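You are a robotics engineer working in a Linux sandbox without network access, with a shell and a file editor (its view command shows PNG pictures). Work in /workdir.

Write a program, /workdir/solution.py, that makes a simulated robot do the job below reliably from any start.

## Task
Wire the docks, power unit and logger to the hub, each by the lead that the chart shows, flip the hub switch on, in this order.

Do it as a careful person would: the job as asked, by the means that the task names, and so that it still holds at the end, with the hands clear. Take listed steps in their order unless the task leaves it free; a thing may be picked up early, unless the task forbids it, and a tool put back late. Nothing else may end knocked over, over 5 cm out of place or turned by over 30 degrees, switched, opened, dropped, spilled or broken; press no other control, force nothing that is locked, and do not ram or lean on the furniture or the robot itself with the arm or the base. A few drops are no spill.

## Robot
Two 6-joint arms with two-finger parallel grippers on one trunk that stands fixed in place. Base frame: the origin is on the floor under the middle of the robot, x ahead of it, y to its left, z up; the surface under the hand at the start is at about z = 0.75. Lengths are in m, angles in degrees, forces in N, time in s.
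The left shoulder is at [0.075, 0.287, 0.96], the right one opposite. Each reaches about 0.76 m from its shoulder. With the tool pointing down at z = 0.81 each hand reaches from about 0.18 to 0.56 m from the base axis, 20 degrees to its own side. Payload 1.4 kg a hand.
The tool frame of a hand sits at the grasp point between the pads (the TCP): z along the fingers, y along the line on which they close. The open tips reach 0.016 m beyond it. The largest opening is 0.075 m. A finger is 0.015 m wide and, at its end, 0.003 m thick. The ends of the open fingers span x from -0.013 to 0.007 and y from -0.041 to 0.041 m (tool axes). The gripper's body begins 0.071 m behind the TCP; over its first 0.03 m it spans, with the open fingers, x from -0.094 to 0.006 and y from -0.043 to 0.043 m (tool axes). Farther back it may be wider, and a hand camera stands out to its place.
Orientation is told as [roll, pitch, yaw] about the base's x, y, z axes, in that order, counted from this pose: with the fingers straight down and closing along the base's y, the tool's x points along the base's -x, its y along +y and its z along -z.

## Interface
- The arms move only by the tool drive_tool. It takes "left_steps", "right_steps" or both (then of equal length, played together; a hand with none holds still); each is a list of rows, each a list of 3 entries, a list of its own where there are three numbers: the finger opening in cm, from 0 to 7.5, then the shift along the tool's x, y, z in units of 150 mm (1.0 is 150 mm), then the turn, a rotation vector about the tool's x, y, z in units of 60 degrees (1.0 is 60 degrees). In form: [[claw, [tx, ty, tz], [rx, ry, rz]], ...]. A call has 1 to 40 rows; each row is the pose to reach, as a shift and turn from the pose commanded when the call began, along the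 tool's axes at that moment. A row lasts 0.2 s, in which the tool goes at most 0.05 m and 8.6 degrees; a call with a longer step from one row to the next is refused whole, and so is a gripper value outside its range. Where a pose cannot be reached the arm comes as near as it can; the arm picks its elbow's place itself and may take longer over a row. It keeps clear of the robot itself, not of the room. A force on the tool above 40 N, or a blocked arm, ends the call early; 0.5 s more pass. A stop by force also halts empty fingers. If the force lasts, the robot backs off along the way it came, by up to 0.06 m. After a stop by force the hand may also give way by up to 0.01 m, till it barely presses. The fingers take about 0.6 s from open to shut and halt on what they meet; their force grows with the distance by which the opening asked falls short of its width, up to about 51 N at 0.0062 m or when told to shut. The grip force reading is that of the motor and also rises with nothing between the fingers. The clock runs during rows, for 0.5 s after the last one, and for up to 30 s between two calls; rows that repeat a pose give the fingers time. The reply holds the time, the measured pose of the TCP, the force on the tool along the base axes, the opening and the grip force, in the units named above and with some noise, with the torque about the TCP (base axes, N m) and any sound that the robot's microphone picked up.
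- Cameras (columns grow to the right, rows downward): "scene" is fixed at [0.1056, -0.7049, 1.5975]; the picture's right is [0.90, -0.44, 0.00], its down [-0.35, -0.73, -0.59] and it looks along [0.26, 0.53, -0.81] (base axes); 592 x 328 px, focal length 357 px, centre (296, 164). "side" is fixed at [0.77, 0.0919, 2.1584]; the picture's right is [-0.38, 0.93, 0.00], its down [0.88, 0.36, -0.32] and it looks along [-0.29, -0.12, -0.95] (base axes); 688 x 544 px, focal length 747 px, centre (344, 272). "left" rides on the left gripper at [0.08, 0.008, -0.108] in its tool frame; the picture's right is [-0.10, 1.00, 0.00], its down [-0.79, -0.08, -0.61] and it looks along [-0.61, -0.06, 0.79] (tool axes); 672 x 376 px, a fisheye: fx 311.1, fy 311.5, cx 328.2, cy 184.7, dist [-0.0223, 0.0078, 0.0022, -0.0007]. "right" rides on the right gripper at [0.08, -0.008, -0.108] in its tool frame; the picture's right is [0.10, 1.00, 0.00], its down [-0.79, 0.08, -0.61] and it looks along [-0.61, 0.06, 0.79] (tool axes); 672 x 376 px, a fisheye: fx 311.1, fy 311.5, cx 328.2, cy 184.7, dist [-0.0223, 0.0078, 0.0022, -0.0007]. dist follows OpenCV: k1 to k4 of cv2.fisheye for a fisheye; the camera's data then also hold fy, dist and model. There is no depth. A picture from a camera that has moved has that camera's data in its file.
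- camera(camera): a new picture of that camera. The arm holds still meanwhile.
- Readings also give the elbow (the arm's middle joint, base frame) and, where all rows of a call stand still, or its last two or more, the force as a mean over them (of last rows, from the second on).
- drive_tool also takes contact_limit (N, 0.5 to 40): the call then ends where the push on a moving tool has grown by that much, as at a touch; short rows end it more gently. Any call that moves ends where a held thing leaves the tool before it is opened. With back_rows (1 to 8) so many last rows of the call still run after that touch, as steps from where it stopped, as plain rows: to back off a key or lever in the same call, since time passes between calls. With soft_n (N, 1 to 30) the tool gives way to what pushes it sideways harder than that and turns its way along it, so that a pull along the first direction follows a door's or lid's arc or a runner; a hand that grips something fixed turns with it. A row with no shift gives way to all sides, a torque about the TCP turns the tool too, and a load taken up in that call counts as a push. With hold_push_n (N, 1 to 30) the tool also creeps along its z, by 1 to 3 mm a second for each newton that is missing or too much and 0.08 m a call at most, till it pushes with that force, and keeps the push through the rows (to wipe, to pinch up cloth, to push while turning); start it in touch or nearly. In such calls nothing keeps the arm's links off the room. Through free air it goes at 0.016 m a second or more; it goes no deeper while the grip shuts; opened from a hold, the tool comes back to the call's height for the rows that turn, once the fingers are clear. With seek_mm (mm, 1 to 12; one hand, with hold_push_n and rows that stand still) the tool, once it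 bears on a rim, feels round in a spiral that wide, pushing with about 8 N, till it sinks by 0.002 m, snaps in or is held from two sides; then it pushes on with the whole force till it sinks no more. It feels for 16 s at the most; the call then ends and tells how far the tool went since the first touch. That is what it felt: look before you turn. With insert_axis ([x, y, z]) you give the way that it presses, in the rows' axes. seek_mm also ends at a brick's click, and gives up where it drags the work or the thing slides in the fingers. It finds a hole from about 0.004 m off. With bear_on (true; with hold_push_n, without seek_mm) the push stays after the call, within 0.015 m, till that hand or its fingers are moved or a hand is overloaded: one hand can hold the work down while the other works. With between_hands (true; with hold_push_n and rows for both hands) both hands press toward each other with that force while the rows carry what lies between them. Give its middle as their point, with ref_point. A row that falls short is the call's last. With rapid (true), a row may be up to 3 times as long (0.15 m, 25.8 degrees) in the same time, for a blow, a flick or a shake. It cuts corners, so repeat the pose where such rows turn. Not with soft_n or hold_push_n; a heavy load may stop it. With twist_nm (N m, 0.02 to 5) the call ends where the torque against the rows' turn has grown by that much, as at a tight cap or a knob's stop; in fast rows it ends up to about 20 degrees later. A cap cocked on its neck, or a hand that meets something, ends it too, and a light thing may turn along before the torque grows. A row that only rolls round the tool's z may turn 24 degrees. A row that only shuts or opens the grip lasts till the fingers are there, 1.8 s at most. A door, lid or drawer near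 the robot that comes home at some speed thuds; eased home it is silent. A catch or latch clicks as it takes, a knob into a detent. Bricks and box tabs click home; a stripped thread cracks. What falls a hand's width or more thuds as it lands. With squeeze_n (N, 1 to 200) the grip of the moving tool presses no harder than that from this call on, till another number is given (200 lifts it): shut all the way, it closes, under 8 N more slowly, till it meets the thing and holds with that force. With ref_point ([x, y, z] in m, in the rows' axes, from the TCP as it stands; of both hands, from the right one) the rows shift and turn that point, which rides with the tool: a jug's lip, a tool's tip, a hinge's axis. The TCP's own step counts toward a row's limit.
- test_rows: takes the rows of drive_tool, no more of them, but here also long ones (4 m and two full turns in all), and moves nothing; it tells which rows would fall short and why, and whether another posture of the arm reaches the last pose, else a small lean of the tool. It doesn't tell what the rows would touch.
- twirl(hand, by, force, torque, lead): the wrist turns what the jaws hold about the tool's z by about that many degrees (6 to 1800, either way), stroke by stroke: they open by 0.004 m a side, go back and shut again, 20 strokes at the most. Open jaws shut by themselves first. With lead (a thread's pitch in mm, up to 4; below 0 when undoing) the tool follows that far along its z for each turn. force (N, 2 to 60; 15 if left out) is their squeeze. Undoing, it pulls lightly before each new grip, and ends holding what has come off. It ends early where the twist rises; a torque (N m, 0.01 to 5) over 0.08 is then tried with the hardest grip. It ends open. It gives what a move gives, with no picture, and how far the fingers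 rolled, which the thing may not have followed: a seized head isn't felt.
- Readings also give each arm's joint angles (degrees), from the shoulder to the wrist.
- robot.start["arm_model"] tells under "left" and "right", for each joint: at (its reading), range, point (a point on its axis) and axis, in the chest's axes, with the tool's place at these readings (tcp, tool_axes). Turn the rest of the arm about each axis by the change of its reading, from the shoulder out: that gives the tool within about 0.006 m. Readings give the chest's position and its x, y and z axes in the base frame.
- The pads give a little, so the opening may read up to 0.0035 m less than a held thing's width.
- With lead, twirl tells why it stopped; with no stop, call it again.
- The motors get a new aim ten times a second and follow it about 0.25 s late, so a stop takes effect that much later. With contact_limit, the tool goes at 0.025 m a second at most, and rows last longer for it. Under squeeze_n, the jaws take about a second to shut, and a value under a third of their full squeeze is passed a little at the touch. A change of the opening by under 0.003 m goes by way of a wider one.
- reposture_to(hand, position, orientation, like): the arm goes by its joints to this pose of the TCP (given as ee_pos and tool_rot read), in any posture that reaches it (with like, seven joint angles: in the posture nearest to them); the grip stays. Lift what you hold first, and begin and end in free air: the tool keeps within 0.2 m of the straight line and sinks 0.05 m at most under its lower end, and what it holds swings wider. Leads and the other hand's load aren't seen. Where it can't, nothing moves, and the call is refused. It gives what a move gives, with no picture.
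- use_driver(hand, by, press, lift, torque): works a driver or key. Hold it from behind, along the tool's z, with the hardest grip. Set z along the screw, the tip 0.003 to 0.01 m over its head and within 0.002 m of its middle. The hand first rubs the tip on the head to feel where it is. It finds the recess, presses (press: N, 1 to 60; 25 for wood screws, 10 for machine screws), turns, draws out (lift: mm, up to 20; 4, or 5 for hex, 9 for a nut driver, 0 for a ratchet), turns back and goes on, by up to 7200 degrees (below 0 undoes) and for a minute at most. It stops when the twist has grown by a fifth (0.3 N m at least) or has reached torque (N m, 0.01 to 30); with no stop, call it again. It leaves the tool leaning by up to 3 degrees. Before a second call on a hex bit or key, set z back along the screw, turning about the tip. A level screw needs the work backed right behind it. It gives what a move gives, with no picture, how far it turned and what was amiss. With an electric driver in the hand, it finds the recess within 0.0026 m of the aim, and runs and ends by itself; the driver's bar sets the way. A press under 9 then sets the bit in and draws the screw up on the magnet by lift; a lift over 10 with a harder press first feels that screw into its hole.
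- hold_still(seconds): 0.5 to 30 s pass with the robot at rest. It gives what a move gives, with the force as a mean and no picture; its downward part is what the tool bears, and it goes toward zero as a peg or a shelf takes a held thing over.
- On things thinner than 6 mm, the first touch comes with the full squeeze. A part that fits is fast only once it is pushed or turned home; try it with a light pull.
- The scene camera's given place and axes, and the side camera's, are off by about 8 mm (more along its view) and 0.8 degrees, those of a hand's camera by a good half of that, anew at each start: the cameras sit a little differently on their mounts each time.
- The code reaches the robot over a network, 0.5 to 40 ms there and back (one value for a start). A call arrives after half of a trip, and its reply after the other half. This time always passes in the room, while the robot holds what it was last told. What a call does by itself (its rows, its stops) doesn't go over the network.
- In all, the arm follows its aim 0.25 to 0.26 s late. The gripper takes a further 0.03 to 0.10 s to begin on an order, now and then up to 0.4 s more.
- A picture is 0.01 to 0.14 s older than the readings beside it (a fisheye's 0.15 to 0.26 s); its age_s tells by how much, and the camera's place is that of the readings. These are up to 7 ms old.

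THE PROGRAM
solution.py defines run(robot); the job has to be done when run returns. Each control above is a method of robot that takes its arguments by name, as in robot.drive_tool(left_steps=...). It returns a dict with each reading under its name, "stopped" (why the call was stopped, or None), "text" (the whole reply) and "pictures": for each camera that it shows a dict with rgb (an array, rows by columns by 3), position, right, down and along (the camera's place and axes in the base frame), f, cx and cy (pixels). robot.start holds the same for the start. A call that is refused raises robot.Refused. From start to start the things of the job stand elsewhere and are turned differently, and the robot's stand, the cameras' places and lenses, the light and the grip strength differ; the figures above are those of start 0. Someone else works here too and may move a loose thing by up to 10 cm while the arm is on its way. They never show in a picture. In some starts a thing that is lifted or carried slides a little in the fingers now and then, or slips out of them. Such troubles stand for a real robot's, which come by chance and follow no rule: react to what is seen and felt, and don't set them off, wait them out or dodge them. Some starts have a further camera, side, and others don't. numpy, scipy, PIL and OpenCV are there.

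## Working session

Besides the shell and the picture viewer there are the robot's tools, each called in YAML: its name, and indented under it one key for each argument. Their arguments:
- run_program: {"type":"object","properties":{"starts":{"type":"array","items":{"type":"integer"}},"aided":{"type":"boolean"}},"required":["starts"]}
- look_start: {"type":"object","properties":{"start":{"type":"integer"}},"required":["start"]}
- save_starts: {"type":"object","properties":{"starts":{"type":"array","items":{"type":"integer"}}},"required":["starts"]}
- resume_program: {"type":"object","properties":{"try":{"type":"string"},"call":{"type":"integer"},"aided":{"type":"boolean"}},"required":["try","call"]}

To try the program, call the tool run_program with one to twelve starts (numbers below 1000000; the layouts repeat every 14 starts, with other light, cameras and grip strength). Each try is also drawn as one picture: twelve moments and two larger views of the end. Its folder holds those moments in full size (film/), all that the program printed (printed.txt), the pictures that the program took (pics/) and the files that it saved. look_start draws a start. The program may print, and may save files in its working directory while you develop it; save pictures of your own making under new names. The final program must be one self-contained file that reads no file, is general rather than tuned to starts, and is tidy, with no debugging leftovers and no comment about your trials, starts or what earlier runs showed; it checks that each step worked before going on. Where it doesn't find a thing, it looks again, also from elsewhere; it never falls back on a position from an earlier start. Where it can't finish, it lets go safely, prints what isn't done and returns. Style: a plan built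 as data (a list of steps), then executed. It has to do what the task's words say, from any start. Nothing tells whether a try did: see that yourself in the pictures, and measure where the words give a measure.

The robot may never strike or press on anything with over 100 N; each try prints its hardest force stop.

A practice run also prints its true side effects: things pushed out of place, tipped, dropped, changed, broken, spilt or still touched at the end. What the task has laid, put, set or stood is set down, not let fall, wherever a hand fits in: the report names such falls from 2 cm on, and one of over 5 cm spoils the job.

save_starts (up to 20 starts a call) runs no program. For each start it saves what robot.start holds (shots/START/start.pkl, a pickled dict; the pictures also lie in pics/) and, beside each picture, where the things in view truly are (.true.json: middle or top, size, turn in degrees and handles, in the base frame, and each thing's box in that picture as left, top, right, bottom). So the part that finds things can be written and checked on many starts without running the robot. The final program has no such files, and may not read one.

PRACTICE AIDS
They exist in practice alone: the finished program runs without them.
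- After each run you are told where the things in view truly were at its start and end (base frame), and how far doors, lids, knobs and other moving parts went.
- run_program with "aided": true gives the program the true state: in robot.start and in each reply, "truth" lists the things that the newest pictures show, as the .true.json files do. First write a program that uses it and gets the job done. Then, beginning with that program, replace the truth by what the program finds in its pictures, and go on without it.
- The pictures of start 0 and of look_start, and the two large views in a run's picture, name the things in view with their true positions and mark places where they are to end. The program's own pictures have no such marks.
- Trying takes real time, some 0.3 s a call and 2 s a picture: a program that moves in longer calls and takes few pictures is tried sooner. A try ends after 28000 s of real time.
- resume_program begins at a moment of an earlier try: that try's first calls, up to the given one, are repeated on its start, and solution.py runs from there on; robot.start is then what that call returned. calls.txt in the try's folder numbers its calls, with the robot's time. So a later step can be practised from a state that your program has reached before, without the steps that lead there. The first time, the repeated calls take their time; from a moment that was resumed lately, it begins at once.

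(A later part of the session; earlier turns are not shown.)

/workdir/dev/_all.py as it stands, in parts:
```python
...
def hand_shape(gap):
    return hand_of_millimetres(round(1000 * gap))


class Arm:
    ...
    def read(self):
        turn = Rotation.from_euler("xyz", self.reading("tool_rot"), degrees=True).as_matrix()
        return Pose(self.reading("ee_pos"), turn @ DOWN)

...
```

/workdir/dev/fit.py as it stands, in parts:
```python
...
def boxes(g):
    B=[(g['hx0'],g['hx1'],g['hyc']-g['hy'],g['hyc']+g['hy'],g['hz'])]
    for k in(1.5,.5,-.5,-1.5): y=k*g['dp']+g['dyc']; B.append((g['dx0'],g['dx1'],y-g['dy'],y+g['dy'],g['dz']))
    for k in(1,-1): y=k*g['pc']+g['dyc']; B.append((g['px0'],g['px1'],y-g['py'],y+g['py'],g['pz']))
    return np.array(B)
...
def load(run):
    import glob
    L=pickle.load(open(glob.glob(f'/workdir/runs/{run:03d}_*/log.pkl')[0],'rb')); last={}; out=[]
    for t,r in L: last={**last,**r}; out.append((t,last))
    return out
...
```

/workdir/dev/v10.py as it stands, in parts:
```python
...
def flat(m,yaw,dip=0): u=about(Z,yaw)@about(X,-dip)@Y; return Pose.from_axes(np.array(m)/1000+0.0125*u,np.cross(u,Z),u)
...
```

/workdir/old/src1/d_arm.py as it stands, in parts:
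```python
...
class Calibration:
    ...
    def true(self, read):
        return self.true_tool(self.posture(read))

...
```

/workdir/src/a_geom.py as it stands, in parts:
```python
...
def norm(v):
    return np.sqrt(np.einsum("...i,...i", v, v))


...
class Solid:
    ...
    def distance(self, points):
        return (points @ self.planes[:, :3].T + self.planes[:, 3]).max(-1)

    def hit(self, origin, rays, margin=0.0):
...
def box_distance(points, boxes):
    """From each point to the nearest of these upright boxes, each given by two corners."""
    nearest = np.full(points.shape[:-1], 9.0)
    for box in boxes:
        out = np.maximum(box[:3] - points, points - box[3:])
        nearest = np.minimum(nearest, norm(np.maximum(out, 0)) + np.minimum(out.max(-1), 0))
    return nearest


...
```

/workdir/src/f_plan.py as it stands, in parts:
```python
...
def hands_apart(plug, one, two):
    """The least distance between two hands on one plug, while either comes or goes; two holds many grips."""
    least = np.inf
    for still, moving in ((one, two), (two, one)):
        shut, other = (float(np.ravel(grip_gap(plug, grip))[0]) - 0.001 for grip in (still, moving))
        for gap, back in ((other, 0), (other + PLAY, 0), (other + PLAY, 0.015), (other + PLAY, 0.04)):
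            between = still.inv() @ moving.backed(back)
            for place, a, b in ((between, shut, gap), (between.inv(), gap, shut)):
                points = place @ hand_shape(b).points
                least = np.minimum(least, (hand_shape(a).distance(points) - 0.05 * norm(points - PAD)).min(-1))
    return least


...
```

View /workdir/start0/pics/000_side.png

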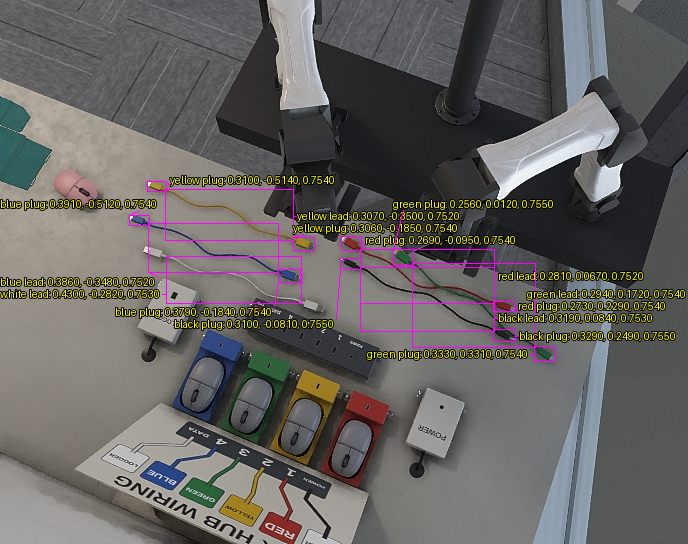

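View /workdir/start0/pics/000_scene.png

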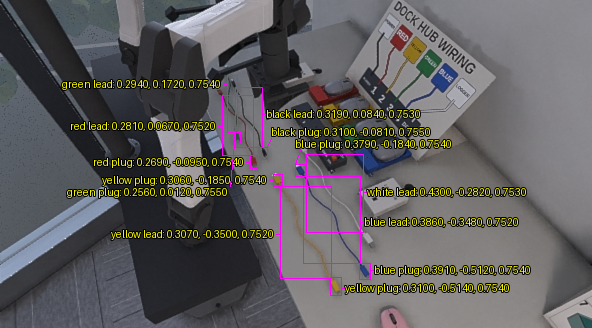

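```bash
cd /workdir; git add -A src dev/*.py >/dev/null 2>&1; git commit -qm "layers before executor" 2>&1 | tail -1; ls runs; ls runs/020_start3; cat runs/020_start3/notes.txt; cat dev/x2.py; python3 -c "
import json;d=json.load(open('shots/0/pics/000_side.true.json'));
print(type(d));
for t in (d if isinstance(d,list) else d['things']): print(json.dumps(t)[:260])" | head -50
```

```text
bash: line 107: git: command not found
002_start0
003_start0
004_start0
005_start0
006_start0
007_start0
008_start0
009_start0
010_start0
011_start0
012_start0
013_start0
014_start0
015_start0
016_start0
017_start0
018_start0
019_start1
019_start2
019_start3
019_start4
020_start0
020_start12
020_start3
020_start8
021_start0
022_start8
calls.txt
film
film.png
log.pkl
notes.txt
pics
printed.txt
solution.py
state.pkl
[4 11s] left 19 (132, 0.88) [-34.4 -28.4   1.7]mm [-2.86 -0.89 -1.81]deg
[6 15s] left 25 (125, 0.89) [-0.6  4.7 -0.2]mm [ 0.08 -0.26  0.2 ]deg
[8 19s] left 51 (111, 0.76) [-4.   2.5  1.8]mm [ 0.12 -0.16  0.02]deg
[10 22s] left 69 (79, 0.69) [-0.3 -1.  -0.4]mm [ 0.13 -0.37  0.1 ]deg
[12 25s] left 39 (88, 0.89) [ 1.5 -0.3 -0.4]mm [0.15 0.23 0.1 ]deg
[14 29s] left 39 (78, 0.6) [-0.2  1.6  0.2]mm [0.02 0.08 0.05]deg
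[16 31s] left 36 (103, 0.84) [ 0.   0.7 -0.2]mm [-0.03  0.08  0.09]deg
[16 31s] [ 5.4  2.1 -5.2] [ 0.31  0.02 -0.   -0.52  0.3  -0.5  -3.53 -1.64 -2.09  0.    0.03  0.01 -0.06  0.05  0.  ] [-43.4 -31.7   1.5]
[16 31s] left travel [-212.8   34.9  216.2] 1 0.6 [0. 0.] 0.0
[18 34s] survey -3.5679482757882854 (87, 0.85) [-0.  -0.3  0.3]mm [-0.23 -0.05  0.06]deg
[18 34s] left travel [-185.5  198.   221.6] 3 0.7 [0. 0.] 0.0
[20 36s] survey -3.758350573295866 (79, 0.85) [ 0.6 -0.1  0.7]mm [-0.09 -0.28  0.11]deg
[20 37s] left travel [-183.9  379.   221.8] 1 0.7 [0. 0.] 0.0
[22 39s] survey -3.7364728869296266 (102, 0.88) [-0.2 -0.   0.1]mm [ 0.   -0.1  -0.05]deg
[22 39s] [ 4.2  1.7 -4.6] [ 0.31  0.23 -0.21 -0.55  0.08 -0.97 -3.5  -1.81 -2.38  0.    0.07  0.03  0.3   0.12  0.  ] [-44.3 -30.7   2.1]
[22 41s] red [(156, [-122.0, 47.9, 4.9]), (139, [-125.6, 51.0, 11.9]), (129, [-149.9, 376.7, 7.1])]
[22 41s] left travel [-90.8  66.7  64. ] 7 1.5 [0. 0.] 0.0
[24 45s] close -1.6991342145133972 (49, 0.77) [-1.6  0.1  0.3]mm [-0.21 -0.06 -0.02]deg
[24 45s] left travel [-138.2   48.2   72.4] 8 0.5 [0. 0.] 0.0
[26 48s] close -4.191550467664116 (81, 0.84) [-0.5  0.3 -0.7]mm [ 0.01  0.1  -0.01]deg
[26 48s] left travel [-100.5   76.4   71.4] 4 0.4 [0. 0.] 0.0
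[28 51s] close -1.8199754657075096 (50, 0.78) [-0.9 -0.5  0.4]mm [-0.15 -0.04 -0.13]deg
[28 52s] left travel [-143.    52.    79.1] 2 0.4 [0. 0.] 0.0
[30 55s] close -4.251392698900366 (84, 0.87) [-0.8  0.4 -1.1]mm [ 0.29  0.19 -0.04]deg
[30 56s] black [(103, [-215.9, 397.3, 6.1]), (60, [-42.3, -2.0, 103.0]), (56, [-16.5, -19.4, 81.6]), (34, [-2.2, 14.6, 74.4])]
[30 57s] left travel [-182.6  394.2   66.9] 42 1.4 [0. 0.] 0.0
[32 60s] close -1.7373613984084204 (19, 0.76) [0. 0. 0.]mm [0. 0. 0.]deg
[32 60s] left travel [-232.3  408.1   72.6] 0 0.5 [0. 0.] 0.0
[34 63s] close -4.136258912592379 (29, 0.88) [-0.2 -0.  -0.4]mm [ 0.14  0.06 -0.04]deg
[34 63s] left travel [-72.8 -19.8 162.7] 29 2.2 [0. 0.] 0.0
[36 66s] close -1.4489222017139454 (62, 0.98) [ 0.5  0.5 -0.4]mm [ 0.05 -0.11  0.07]deg
[36 67s] left travel [-42.  16. 170.] 2 0.4 [0. 0.] 0.0
[38 69s] close -4.207600958111869 (52, 0.93) [ 0.2  0.3 -0.2]mm [0.19 0.02 0.07]deg
[38 69s] left travel [-200.  360.  240.] 10 1.6 [0. 0.] 0.0
[41 76s] right 31 (48, 0.35) [0. 0. 0.]mm [0. 0. 0.]deg
[43 81s] right 38 (40, 0.35) [0. 0. 0.]mm [0. 0. 0.]deg
[45 86s] right 53 (111, 0.78) [-22.5 -45.4  -1.5]mm [-4.44  1.58  6.75]deg
[47 90s] right 62 (78, 0.69) [ 4.8 -0.8 -0.6]mm [-0.15 -0.63 -0.15]deg
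[49 93s] right 50 (92, 0.93) [-4.2  0.4 -1.9]mm [0.51 0.32 0.2 ]deg
[51 98s] right 43 (78, 0.61) [0. 0. 0.]mm [0. 0. 0.]deg
[53 101s] right 49 (107, 0.85) [0.2 1.2 0.5]mm [ 0.11 -0.05  0.04]deg
[53 101s] [-2.1  0.4  1.5] [-0.29  0.54  0.03  0.42  0.29  0.26  1.29  0.75 -6.9   0.    0.04  0.01  0.07 -0.02  0.  ] [-19.  -27.3   0.2]
[53 101s] right travel [-177.4  -18.1  222.4] 2 0.6 [0. 0.] 0.0
[55 104s] survey -3.6961634895662434 (73, 0.9) [0.4 0.7 0.4]mm [ 0.19 -0.36  0.03]deg
[55 104s] right travel [-167.9 -199.7  222.9] 2 0.7 [0. 0.] 0.0
[57 106s] survey -3.791641617282176 (79, 0.86) [-0.6  0.5  0.8]mm [ 0.19 -0.25 -0.07]deg
[57 107s] right travel [-168.4 -379.9  222.9] 3 0.7 [0. 0.] 0.0
[59 109s] survey -3.7875920959649068 (110, 0.92) [-0.1 -2.2  0.3]mm [ 0.3  -0.15 -0.13]deg
[59 109s] [-2.1 -1.7  1.9] [-0.54  0.63  0.26  0.19  0.26  0.21  1.1   0.62 -7.24  0.    0.05  0.08  0.43  0.13  0.  ] [-17.8 -24.7   2.7]
[59 110s] blue [(148, [-152.2, -77.3, 5.0]), (128, [-188.1, -404.3, 4.7])]
[59 110s] right travel [-116.2  -79.    64.3] 23 1.3 [0. 0.] 0.0
[61 113s] close -1.7789451740218176 (45, 0.7) [-1.1 -0.5 -0.2]mm [-0.1  -0.04 -0.03]deg
[61 113s] right travel [-168.8  -76.2   72.4] 2 0.5 [0. 0.] 0.0
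[63 116s] close -4.151549347475328 (83, 0.84) [-0.4  0.  -1.1]mm [0.07 0.14 0.05]deg
[63 116s] right travel [-152.  -403.6   63.9] 18 1.4 [0. 0.] 0.0
[65 119s] close -1.696870916580649 (23, 0.74) [0. 0. 0.]mm [0. 0. 0.]deg
[65 119s] right travel [-201.2 -393.9   72. ] 0 0.5 [0. 0.] 0.0
[67 122s] close -4.158527460740674 (28, 0.93) [ 0.4 -0.6  0.3]mm [ 0.01 -0.   -0.04]deg
[67 123s] white [(53, [-284.3, -2.1, 103.8]), (42, [-290.7, 17.5, 77.8]), (18, [-294.3, 39.0, 52.3]), (-1, [99.5, -570.5, 105.5])]
[67 123s] right travel [-258.6  -23.   164.7] 26 1.6 [0. 0.] 0.0
[69 127s] close -1.6633198213305043 (52, 0.9) [-0.1  0.3  0.2]mm [ 0.06 -0.05  0.02]deg
[69 127s] right travel [-301.2   -8.9  170.7] 33 0.7 [0.  0.1] 0.1
[71 130s] close -3.817498409134152 (114, 0.89) [-0.5  0.5  0.2]mm [-0.01  0.09  0.08]deg
[71 130s] right travel [-262.3   11.5  140.8] 11 0.6 [0.1 0. ] 0.2
[73 132s] close -1.8410810671387243 (18, 0.72) [0. 0. 0.]mm [0. 0. 0.]deg
[73 132s] right travel [-306.6    6.9  144.5] 4 0.3 [0.  0.2] 0.2
[75 135s] close -3.5208432173186783 (101, 0.91) [-0.5  0.2  0.1]mm [-0.09  0.04 -0.04]deg
[75 135s] right travel [-200. -360.  240.] 52 1.8 [0.2 0. ] 0.2
import re
@guarded
def run(robot):
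    rig=Rig(robot)
    for h in HANDS: park(rig.arms[h])
    for h,y in (('left',-0.1),('left',0.1),('left',0.25),('right',-0.1),('right',-0.45)):
      a=rig.arms[h]; a.opening=0.03; go(a,Pose([-0.17,y+0.07,0.1],tool_axes(0,0)))
      for yaw in (90,-90,60,-60,0):
        line=[]
        for lean,tilt in ((0,0),(30,0),(-30,0),(0,10),(0,20),(0,35)):
            R=about(Y,tilt)@tool_axes(yaw,lean); xs=np.arange(0.27,0.139,-0.005)
            T=Pose(np.column_stack([xs,0*xs+y,0*xs+0.766]),R); q=joints_for(h,T)[0]
            ok=((q>JOINT_LOW)&(q<JOINT_HIGH)).all(1)
            if not ok[0]: line.append('  -  '); continue
            reads=Pose.join([chain(h,np.linspace(a.aim_q,q[0],6)[1:-1])[2],T]); steps=a.aim.inv()@reads
            steps=[[3.0,list(p/0.15),list(t/60)] for p,t in zip(steps.p,np.degrees(rotvec(steps.R)))]
            r=robot.test_rows(**{h+'_steps':steps})['text']; m=re.search(r'row (\d+): (.{0,25})',r)
            line.append(f'{xs[max(int(m[1])-6,0)]*1000:.0f}{"b" if "would meet" in m[2] else "j"} ' if m else ' all ')
        print(h,y,yaw,*line)
      park(a)
<class 'dict'>
{"name": "red lead", "centre": [0.281, 0.067, 0.752], "corners": [[0.274, 0.21, 0.754], [0.274, 0.21, 0.754], [0.273, -0.075, 0.754], [0.273, -0.075, 0.754]], "top_z": 0.754, "box": [360, 249, 494, 303]}
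{"name": "red plug", "centre": [0.269, -0.095, 0.754], "size": [0.016, 0.009, 0.044], "yaw": 171.0, "tilt": 90, "foot_top_z": [0.75, 0.759], "box": [341, 236, 361, 250]}
{"name": "red plug", "centre": [0.273, 0.229, 0.754], "size": [0.013, 0.008, 0.042], "yaw": 2.0, "tilt": 90, "foot_top_z": [0.75, 0.758], "box": [493, 301, 514, 311]}
{"name": "yellow lead", "centre": [0.307, -0.35, 0.752], "corners": [[0.307, -0.206, 0.754], [0.307, -0.206, 0.754], [0.309, -0.494, 0.754], [0.309, -0.494, 0.754]], "top_z": 0.754, "box": [165, 189, 293, 240]}
{"name": "yellow plug", "centre": [0.306, -0.185, 0.754], "size": [0.016, 0.009, 0.044], "yaw": 1.0, "tilt": 90, "foot_top_z": [0.75, 0.759], "box": [293, 237, 314, 250]}
{"name": "yellow plug", "centre": [0.31, -0.514, 0.754], "size": [0.013, 0.008, 0.042], "yaw": -179.0, "tilt": 90, "foot_top_z": [0.75, 0.758], "box": [147, 181, 166, 191]}
{"name": "green lead", "centre": [0.294, 0.172, 0.754], "corners": [[0.328, 0.312, 0.754], [0.261, 0.032, 0.755], [0.261, 0.032, 0.755], [0.328, 0.312, 0.754]], "top_z": 0.756, "box": [412, 263, 535, 347]}
{"name": "green plug", "centre": [0.256, 0.012, 0.755], "size": [0.016, 0.009, 0.044], "yaw": 166.0, "tilt": 89, "foot_top_z": [0.75, 0.76], "box": [393, 249, 413, 265]}
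{"name": "green plug", "centre": [0.333, 0.331, 0.754], "size": [0.013, 0.008, 0.042], "yaw": -14.0, "tilt": 90, "foot_top_z": [0.75, 0.758], "box": [534, 346, 554, 361]}
{"name": "blue lead", "centre": [0.386, -0.348, 0.752], "corners": [[0.38, -0.205, 0.754], [0.38, -0.205, 0.754], [0.39, -0.492, 0.754], [0.39, -0.492, 0.754]], "top_z": 0.754, "box": [148, 223, 278, 272]}
{"name": "blue plug", "centre": [0.379, -0.184, 0.754], "size": [0.016, 0.009, 0.044], "yaw": 2.0, "tilt": 90, "foot_top_z": [0.75, 0.759], "box": [278, 269, 300, 282]}
{"name": "blue plug", "centre": [0.391, -0.512, 0.754], "size": [0.013, 0.008, 0.042], "yaw": -178.0, "tilt": 90, "foot_top_z": [0.75, 0.758], "box": [129, 215, 149, 225]}
{"name": "black lead", "centre": [0.319, 0.084, 0.753], "corners": [[0.328, 0.227, 0.755], [0.311, -0.06, 0.755], [0.311, -0.06, 0.755], [0.328, 0.227, 0.755]], "top_z": 0.755, "box": [360, 267, 494, 331]}
{"name": "black plug", "centre": [0.31, -0.081, 0.755], "size": [0.011, 0.011, 0.045], "yaw": 177.0, "tilt": 90, "foot_top_z": [0.75, 0.761], "box": [340, 258, 360, 269]}
{"name": "black plug", "centre": [0.329, 0.249, 0.755], "size": [0.011, 0.011, 0.045], "yaw": -3.0, "tilt": 90, "foot_top_z": [0.75, 0.761], "box": [493, 329, 515, 341]}
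{"name": "white lead", "centre": [0.43, -0.282, 0.753], "corners": [[0.422, -0.138, 0.756], [0.422, -0.138, 0.756], [0.44, -0.426, 0.756], [0.44, -0.426, 0.756]], "top_z": 0.756, "box": [166, 256, 301, 303]}
```

```bash
cd /workdir; mkdir -p bak; cp -r src bak/src_0; python3 - <<'E'
import re
def sub(f,a,b):
    s=open(f).read(); assert s.count(a)==1,(f,a,s.count(a)); open(f,'w').write(s.replace(a,b))
sub('src/a_geom.py','''        return (points @ self.planes[:, :3].T + self.planes[:, 3]).max(-1)
''','''        planes = self.planes.astype(points.dtype)
        return (planes[:, :3] @ points.reshape(-1, 3).T + planes[:, 3:]).max(0).reshape(points.shape[:-1])
''')
sub('src/a_geom.py','''    nearest = np.full(points.shape[:-1], 9.0)
    for box in boxes:
        out = np.maximum(box[:3] - points, points - box[3:])
        nearest = np.minimum(nearest, norm(np.maximum(out, 0)) + np.minimum(out.max(-1), 0))
    return nearest
''','''    flat = points.reshape(-1, 3).T.astype(np.float32, order="C")
    nearest = np.full(flat.shape[1], 9, np.float32)
    for box in boxes.astype(np.float32)[..., None]:
        out = np.maximum(box[:3] - flat, flat - box[3:])
        np.minimum(nearest, np.sqrt((np.maximum(out, 0) ** 2).sum(0)) + np.minimum(out.max(0), 0), out=nearest)
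    return nearest.reshape(points.shape[:-1])
''')
sub('src/f_plan.py','''                points = place @ hand_shape(b).points
''','''                points = (place @ hand_shape(b).points).astype(np.float32)
''')
E
cd dev; OMP_NUM_THREADS=1 OPENBLAS_NUM_THREADS=1 python3 v10.py 2>&1 | cut -c1-200; python3 -c "
from lib import *
print(len(hand_shape(0).points),[len(s.points) for s in hand_shape(0).solids])"
```

```text
init 3.119296073913574 [np.float64(0.09895), np.float64(0.1026)]
plan right 1 5.6 start 0.5 seat 0.1 2 ('right', ((-90), (1), (-3.0)), ((45), (2), (-25.0)), (0.0), (2.2), (0.8))
yellow 1.4 [-254.1  -12.5   16. ] [ 0.  0. -1.] 30.8 [(array([-180.4,   -1.1,  117.1]), array([ 0.8, -0.3, -0.5]))]
plan left 0 3.9 start 2.6 seat 1.3 0
red 0.9 [-118.9   53.7   17.9] [-0.16 -0.5  -0.85] 38.8 []
plan left 1 6.5 start 1.8 seat 0.1 4 ('left', ((-90), (1), (-3.0)), ((45), (0), (-25.0)), (0.0), (1.8), (0.8))
green 1.2 [-144.8  113.2   16. ] [-0. -0. -1.] 34.4 [(array([-144. ,  124.6,   85.1]), array([ 0.8,  0.1, -0.5]))]
plan left 0 7.3 start 4.0 seat 3.3 4
yellow 1.1 [-153.  -138.6   27.6] [ 0.11 -0.2  -0.97] 29.0 []
plan right 2 10.8 start 0.6 seat 0.1 74 ('right', ((90), (3), (-23.0)), ((123), (0), (3.0)), (0.0), (2.0), (0.8)) ('left', ((123), (0), (3.0)), ((45), (0), (-27.0)), (0.0), (2.0), (1.2))
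blue 7.1 [-118.7 -246.5   23.1] [ 0.16  0.44 -0.88] 27.7 [(array([ -77.2, -121.8,  115.5]), array([-0.9,  0.3, -0.2])), (array([ -66. , -107.1,  110.4]), array([-0.3,  0.8, -0.5]))]
plan left 0 3.5 start 2.8 seat 0.7 0
black 1.7 [-183.    76.6   17.9] [-0.15 -0.51 -0.85] 33.9 []
plan left 1 8.3 start 3.4 seat 0.1 3 ('left', ((123), (3), (-3.0)), ((45), (2), (-27.0)), (0.1), (1.4), (1.2))
white 1.1 [-57.8 -44.5  17.2] [ 0.03 -0.54 -0.84] 24.9 [(array([-95.5, -24.3, 137.9]), array([-0.7,  0.5, -0.6]))]
         2119984 function calls (2119898 primitive calls) in 14.528 seconds

   Ordered by: cumulative time
   List reduced from 293 to 14 due to restriction <14>

   ncalls  tottime  percall  cumtime  percall filename:lineno(function)
        7    0.237    0.034   14.517    2.074 /workdir/dev/_all.py:1184(plan)
       87    0.063    0.001    4.814    0.055 /workdir/dev/_all.py:1170(meeting)
       14    0.065    0.005    4.520    0.323 /workdir/dev/_all.py:1106(picks)
       86    0.009    0.000    3.709    0.043 /workdir/dev/_all.py:1137(hold_cost_near)
      188    0.014    0.000    3.319    0.018 /workdir/dev/_all.py:1097(hold_cost)
     2254    1.008    0.000    2.458    0.001 /workdir/dev/_all.py:596(chain)
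     1276    1.817    0.001    2.450    0.002 /workdir/dev/_all.py:171(box_distance)
    49877    2.417    0.000    2.417    0.000 {method 'reduce' of 'numpy.ufunc' objects}
      172    0.096    0.001    2.405    0.014 /workdir/dev/_all.py:1043(clearance)
      896    0.012    0.000    2.349    0.003 /workdir/dev/_all.py:668(joints)
      462    0.027    0.000    2.287    0.005 /workdir/dev/_all.py:855(risk)
     1358    0.197    0.000    2.227    0.002 /workdir/dev/_all.py:839(balls)
       87    0.011    0.000    1.978    0.023 /workdir/dev/_all.py:1158(block)
       87    0.192    0.002    1.951    0.022 /workdir/dev/_all.py:1050(hands_apart)


311 [63, 63, 35, 35, 48, 34, 33]
```

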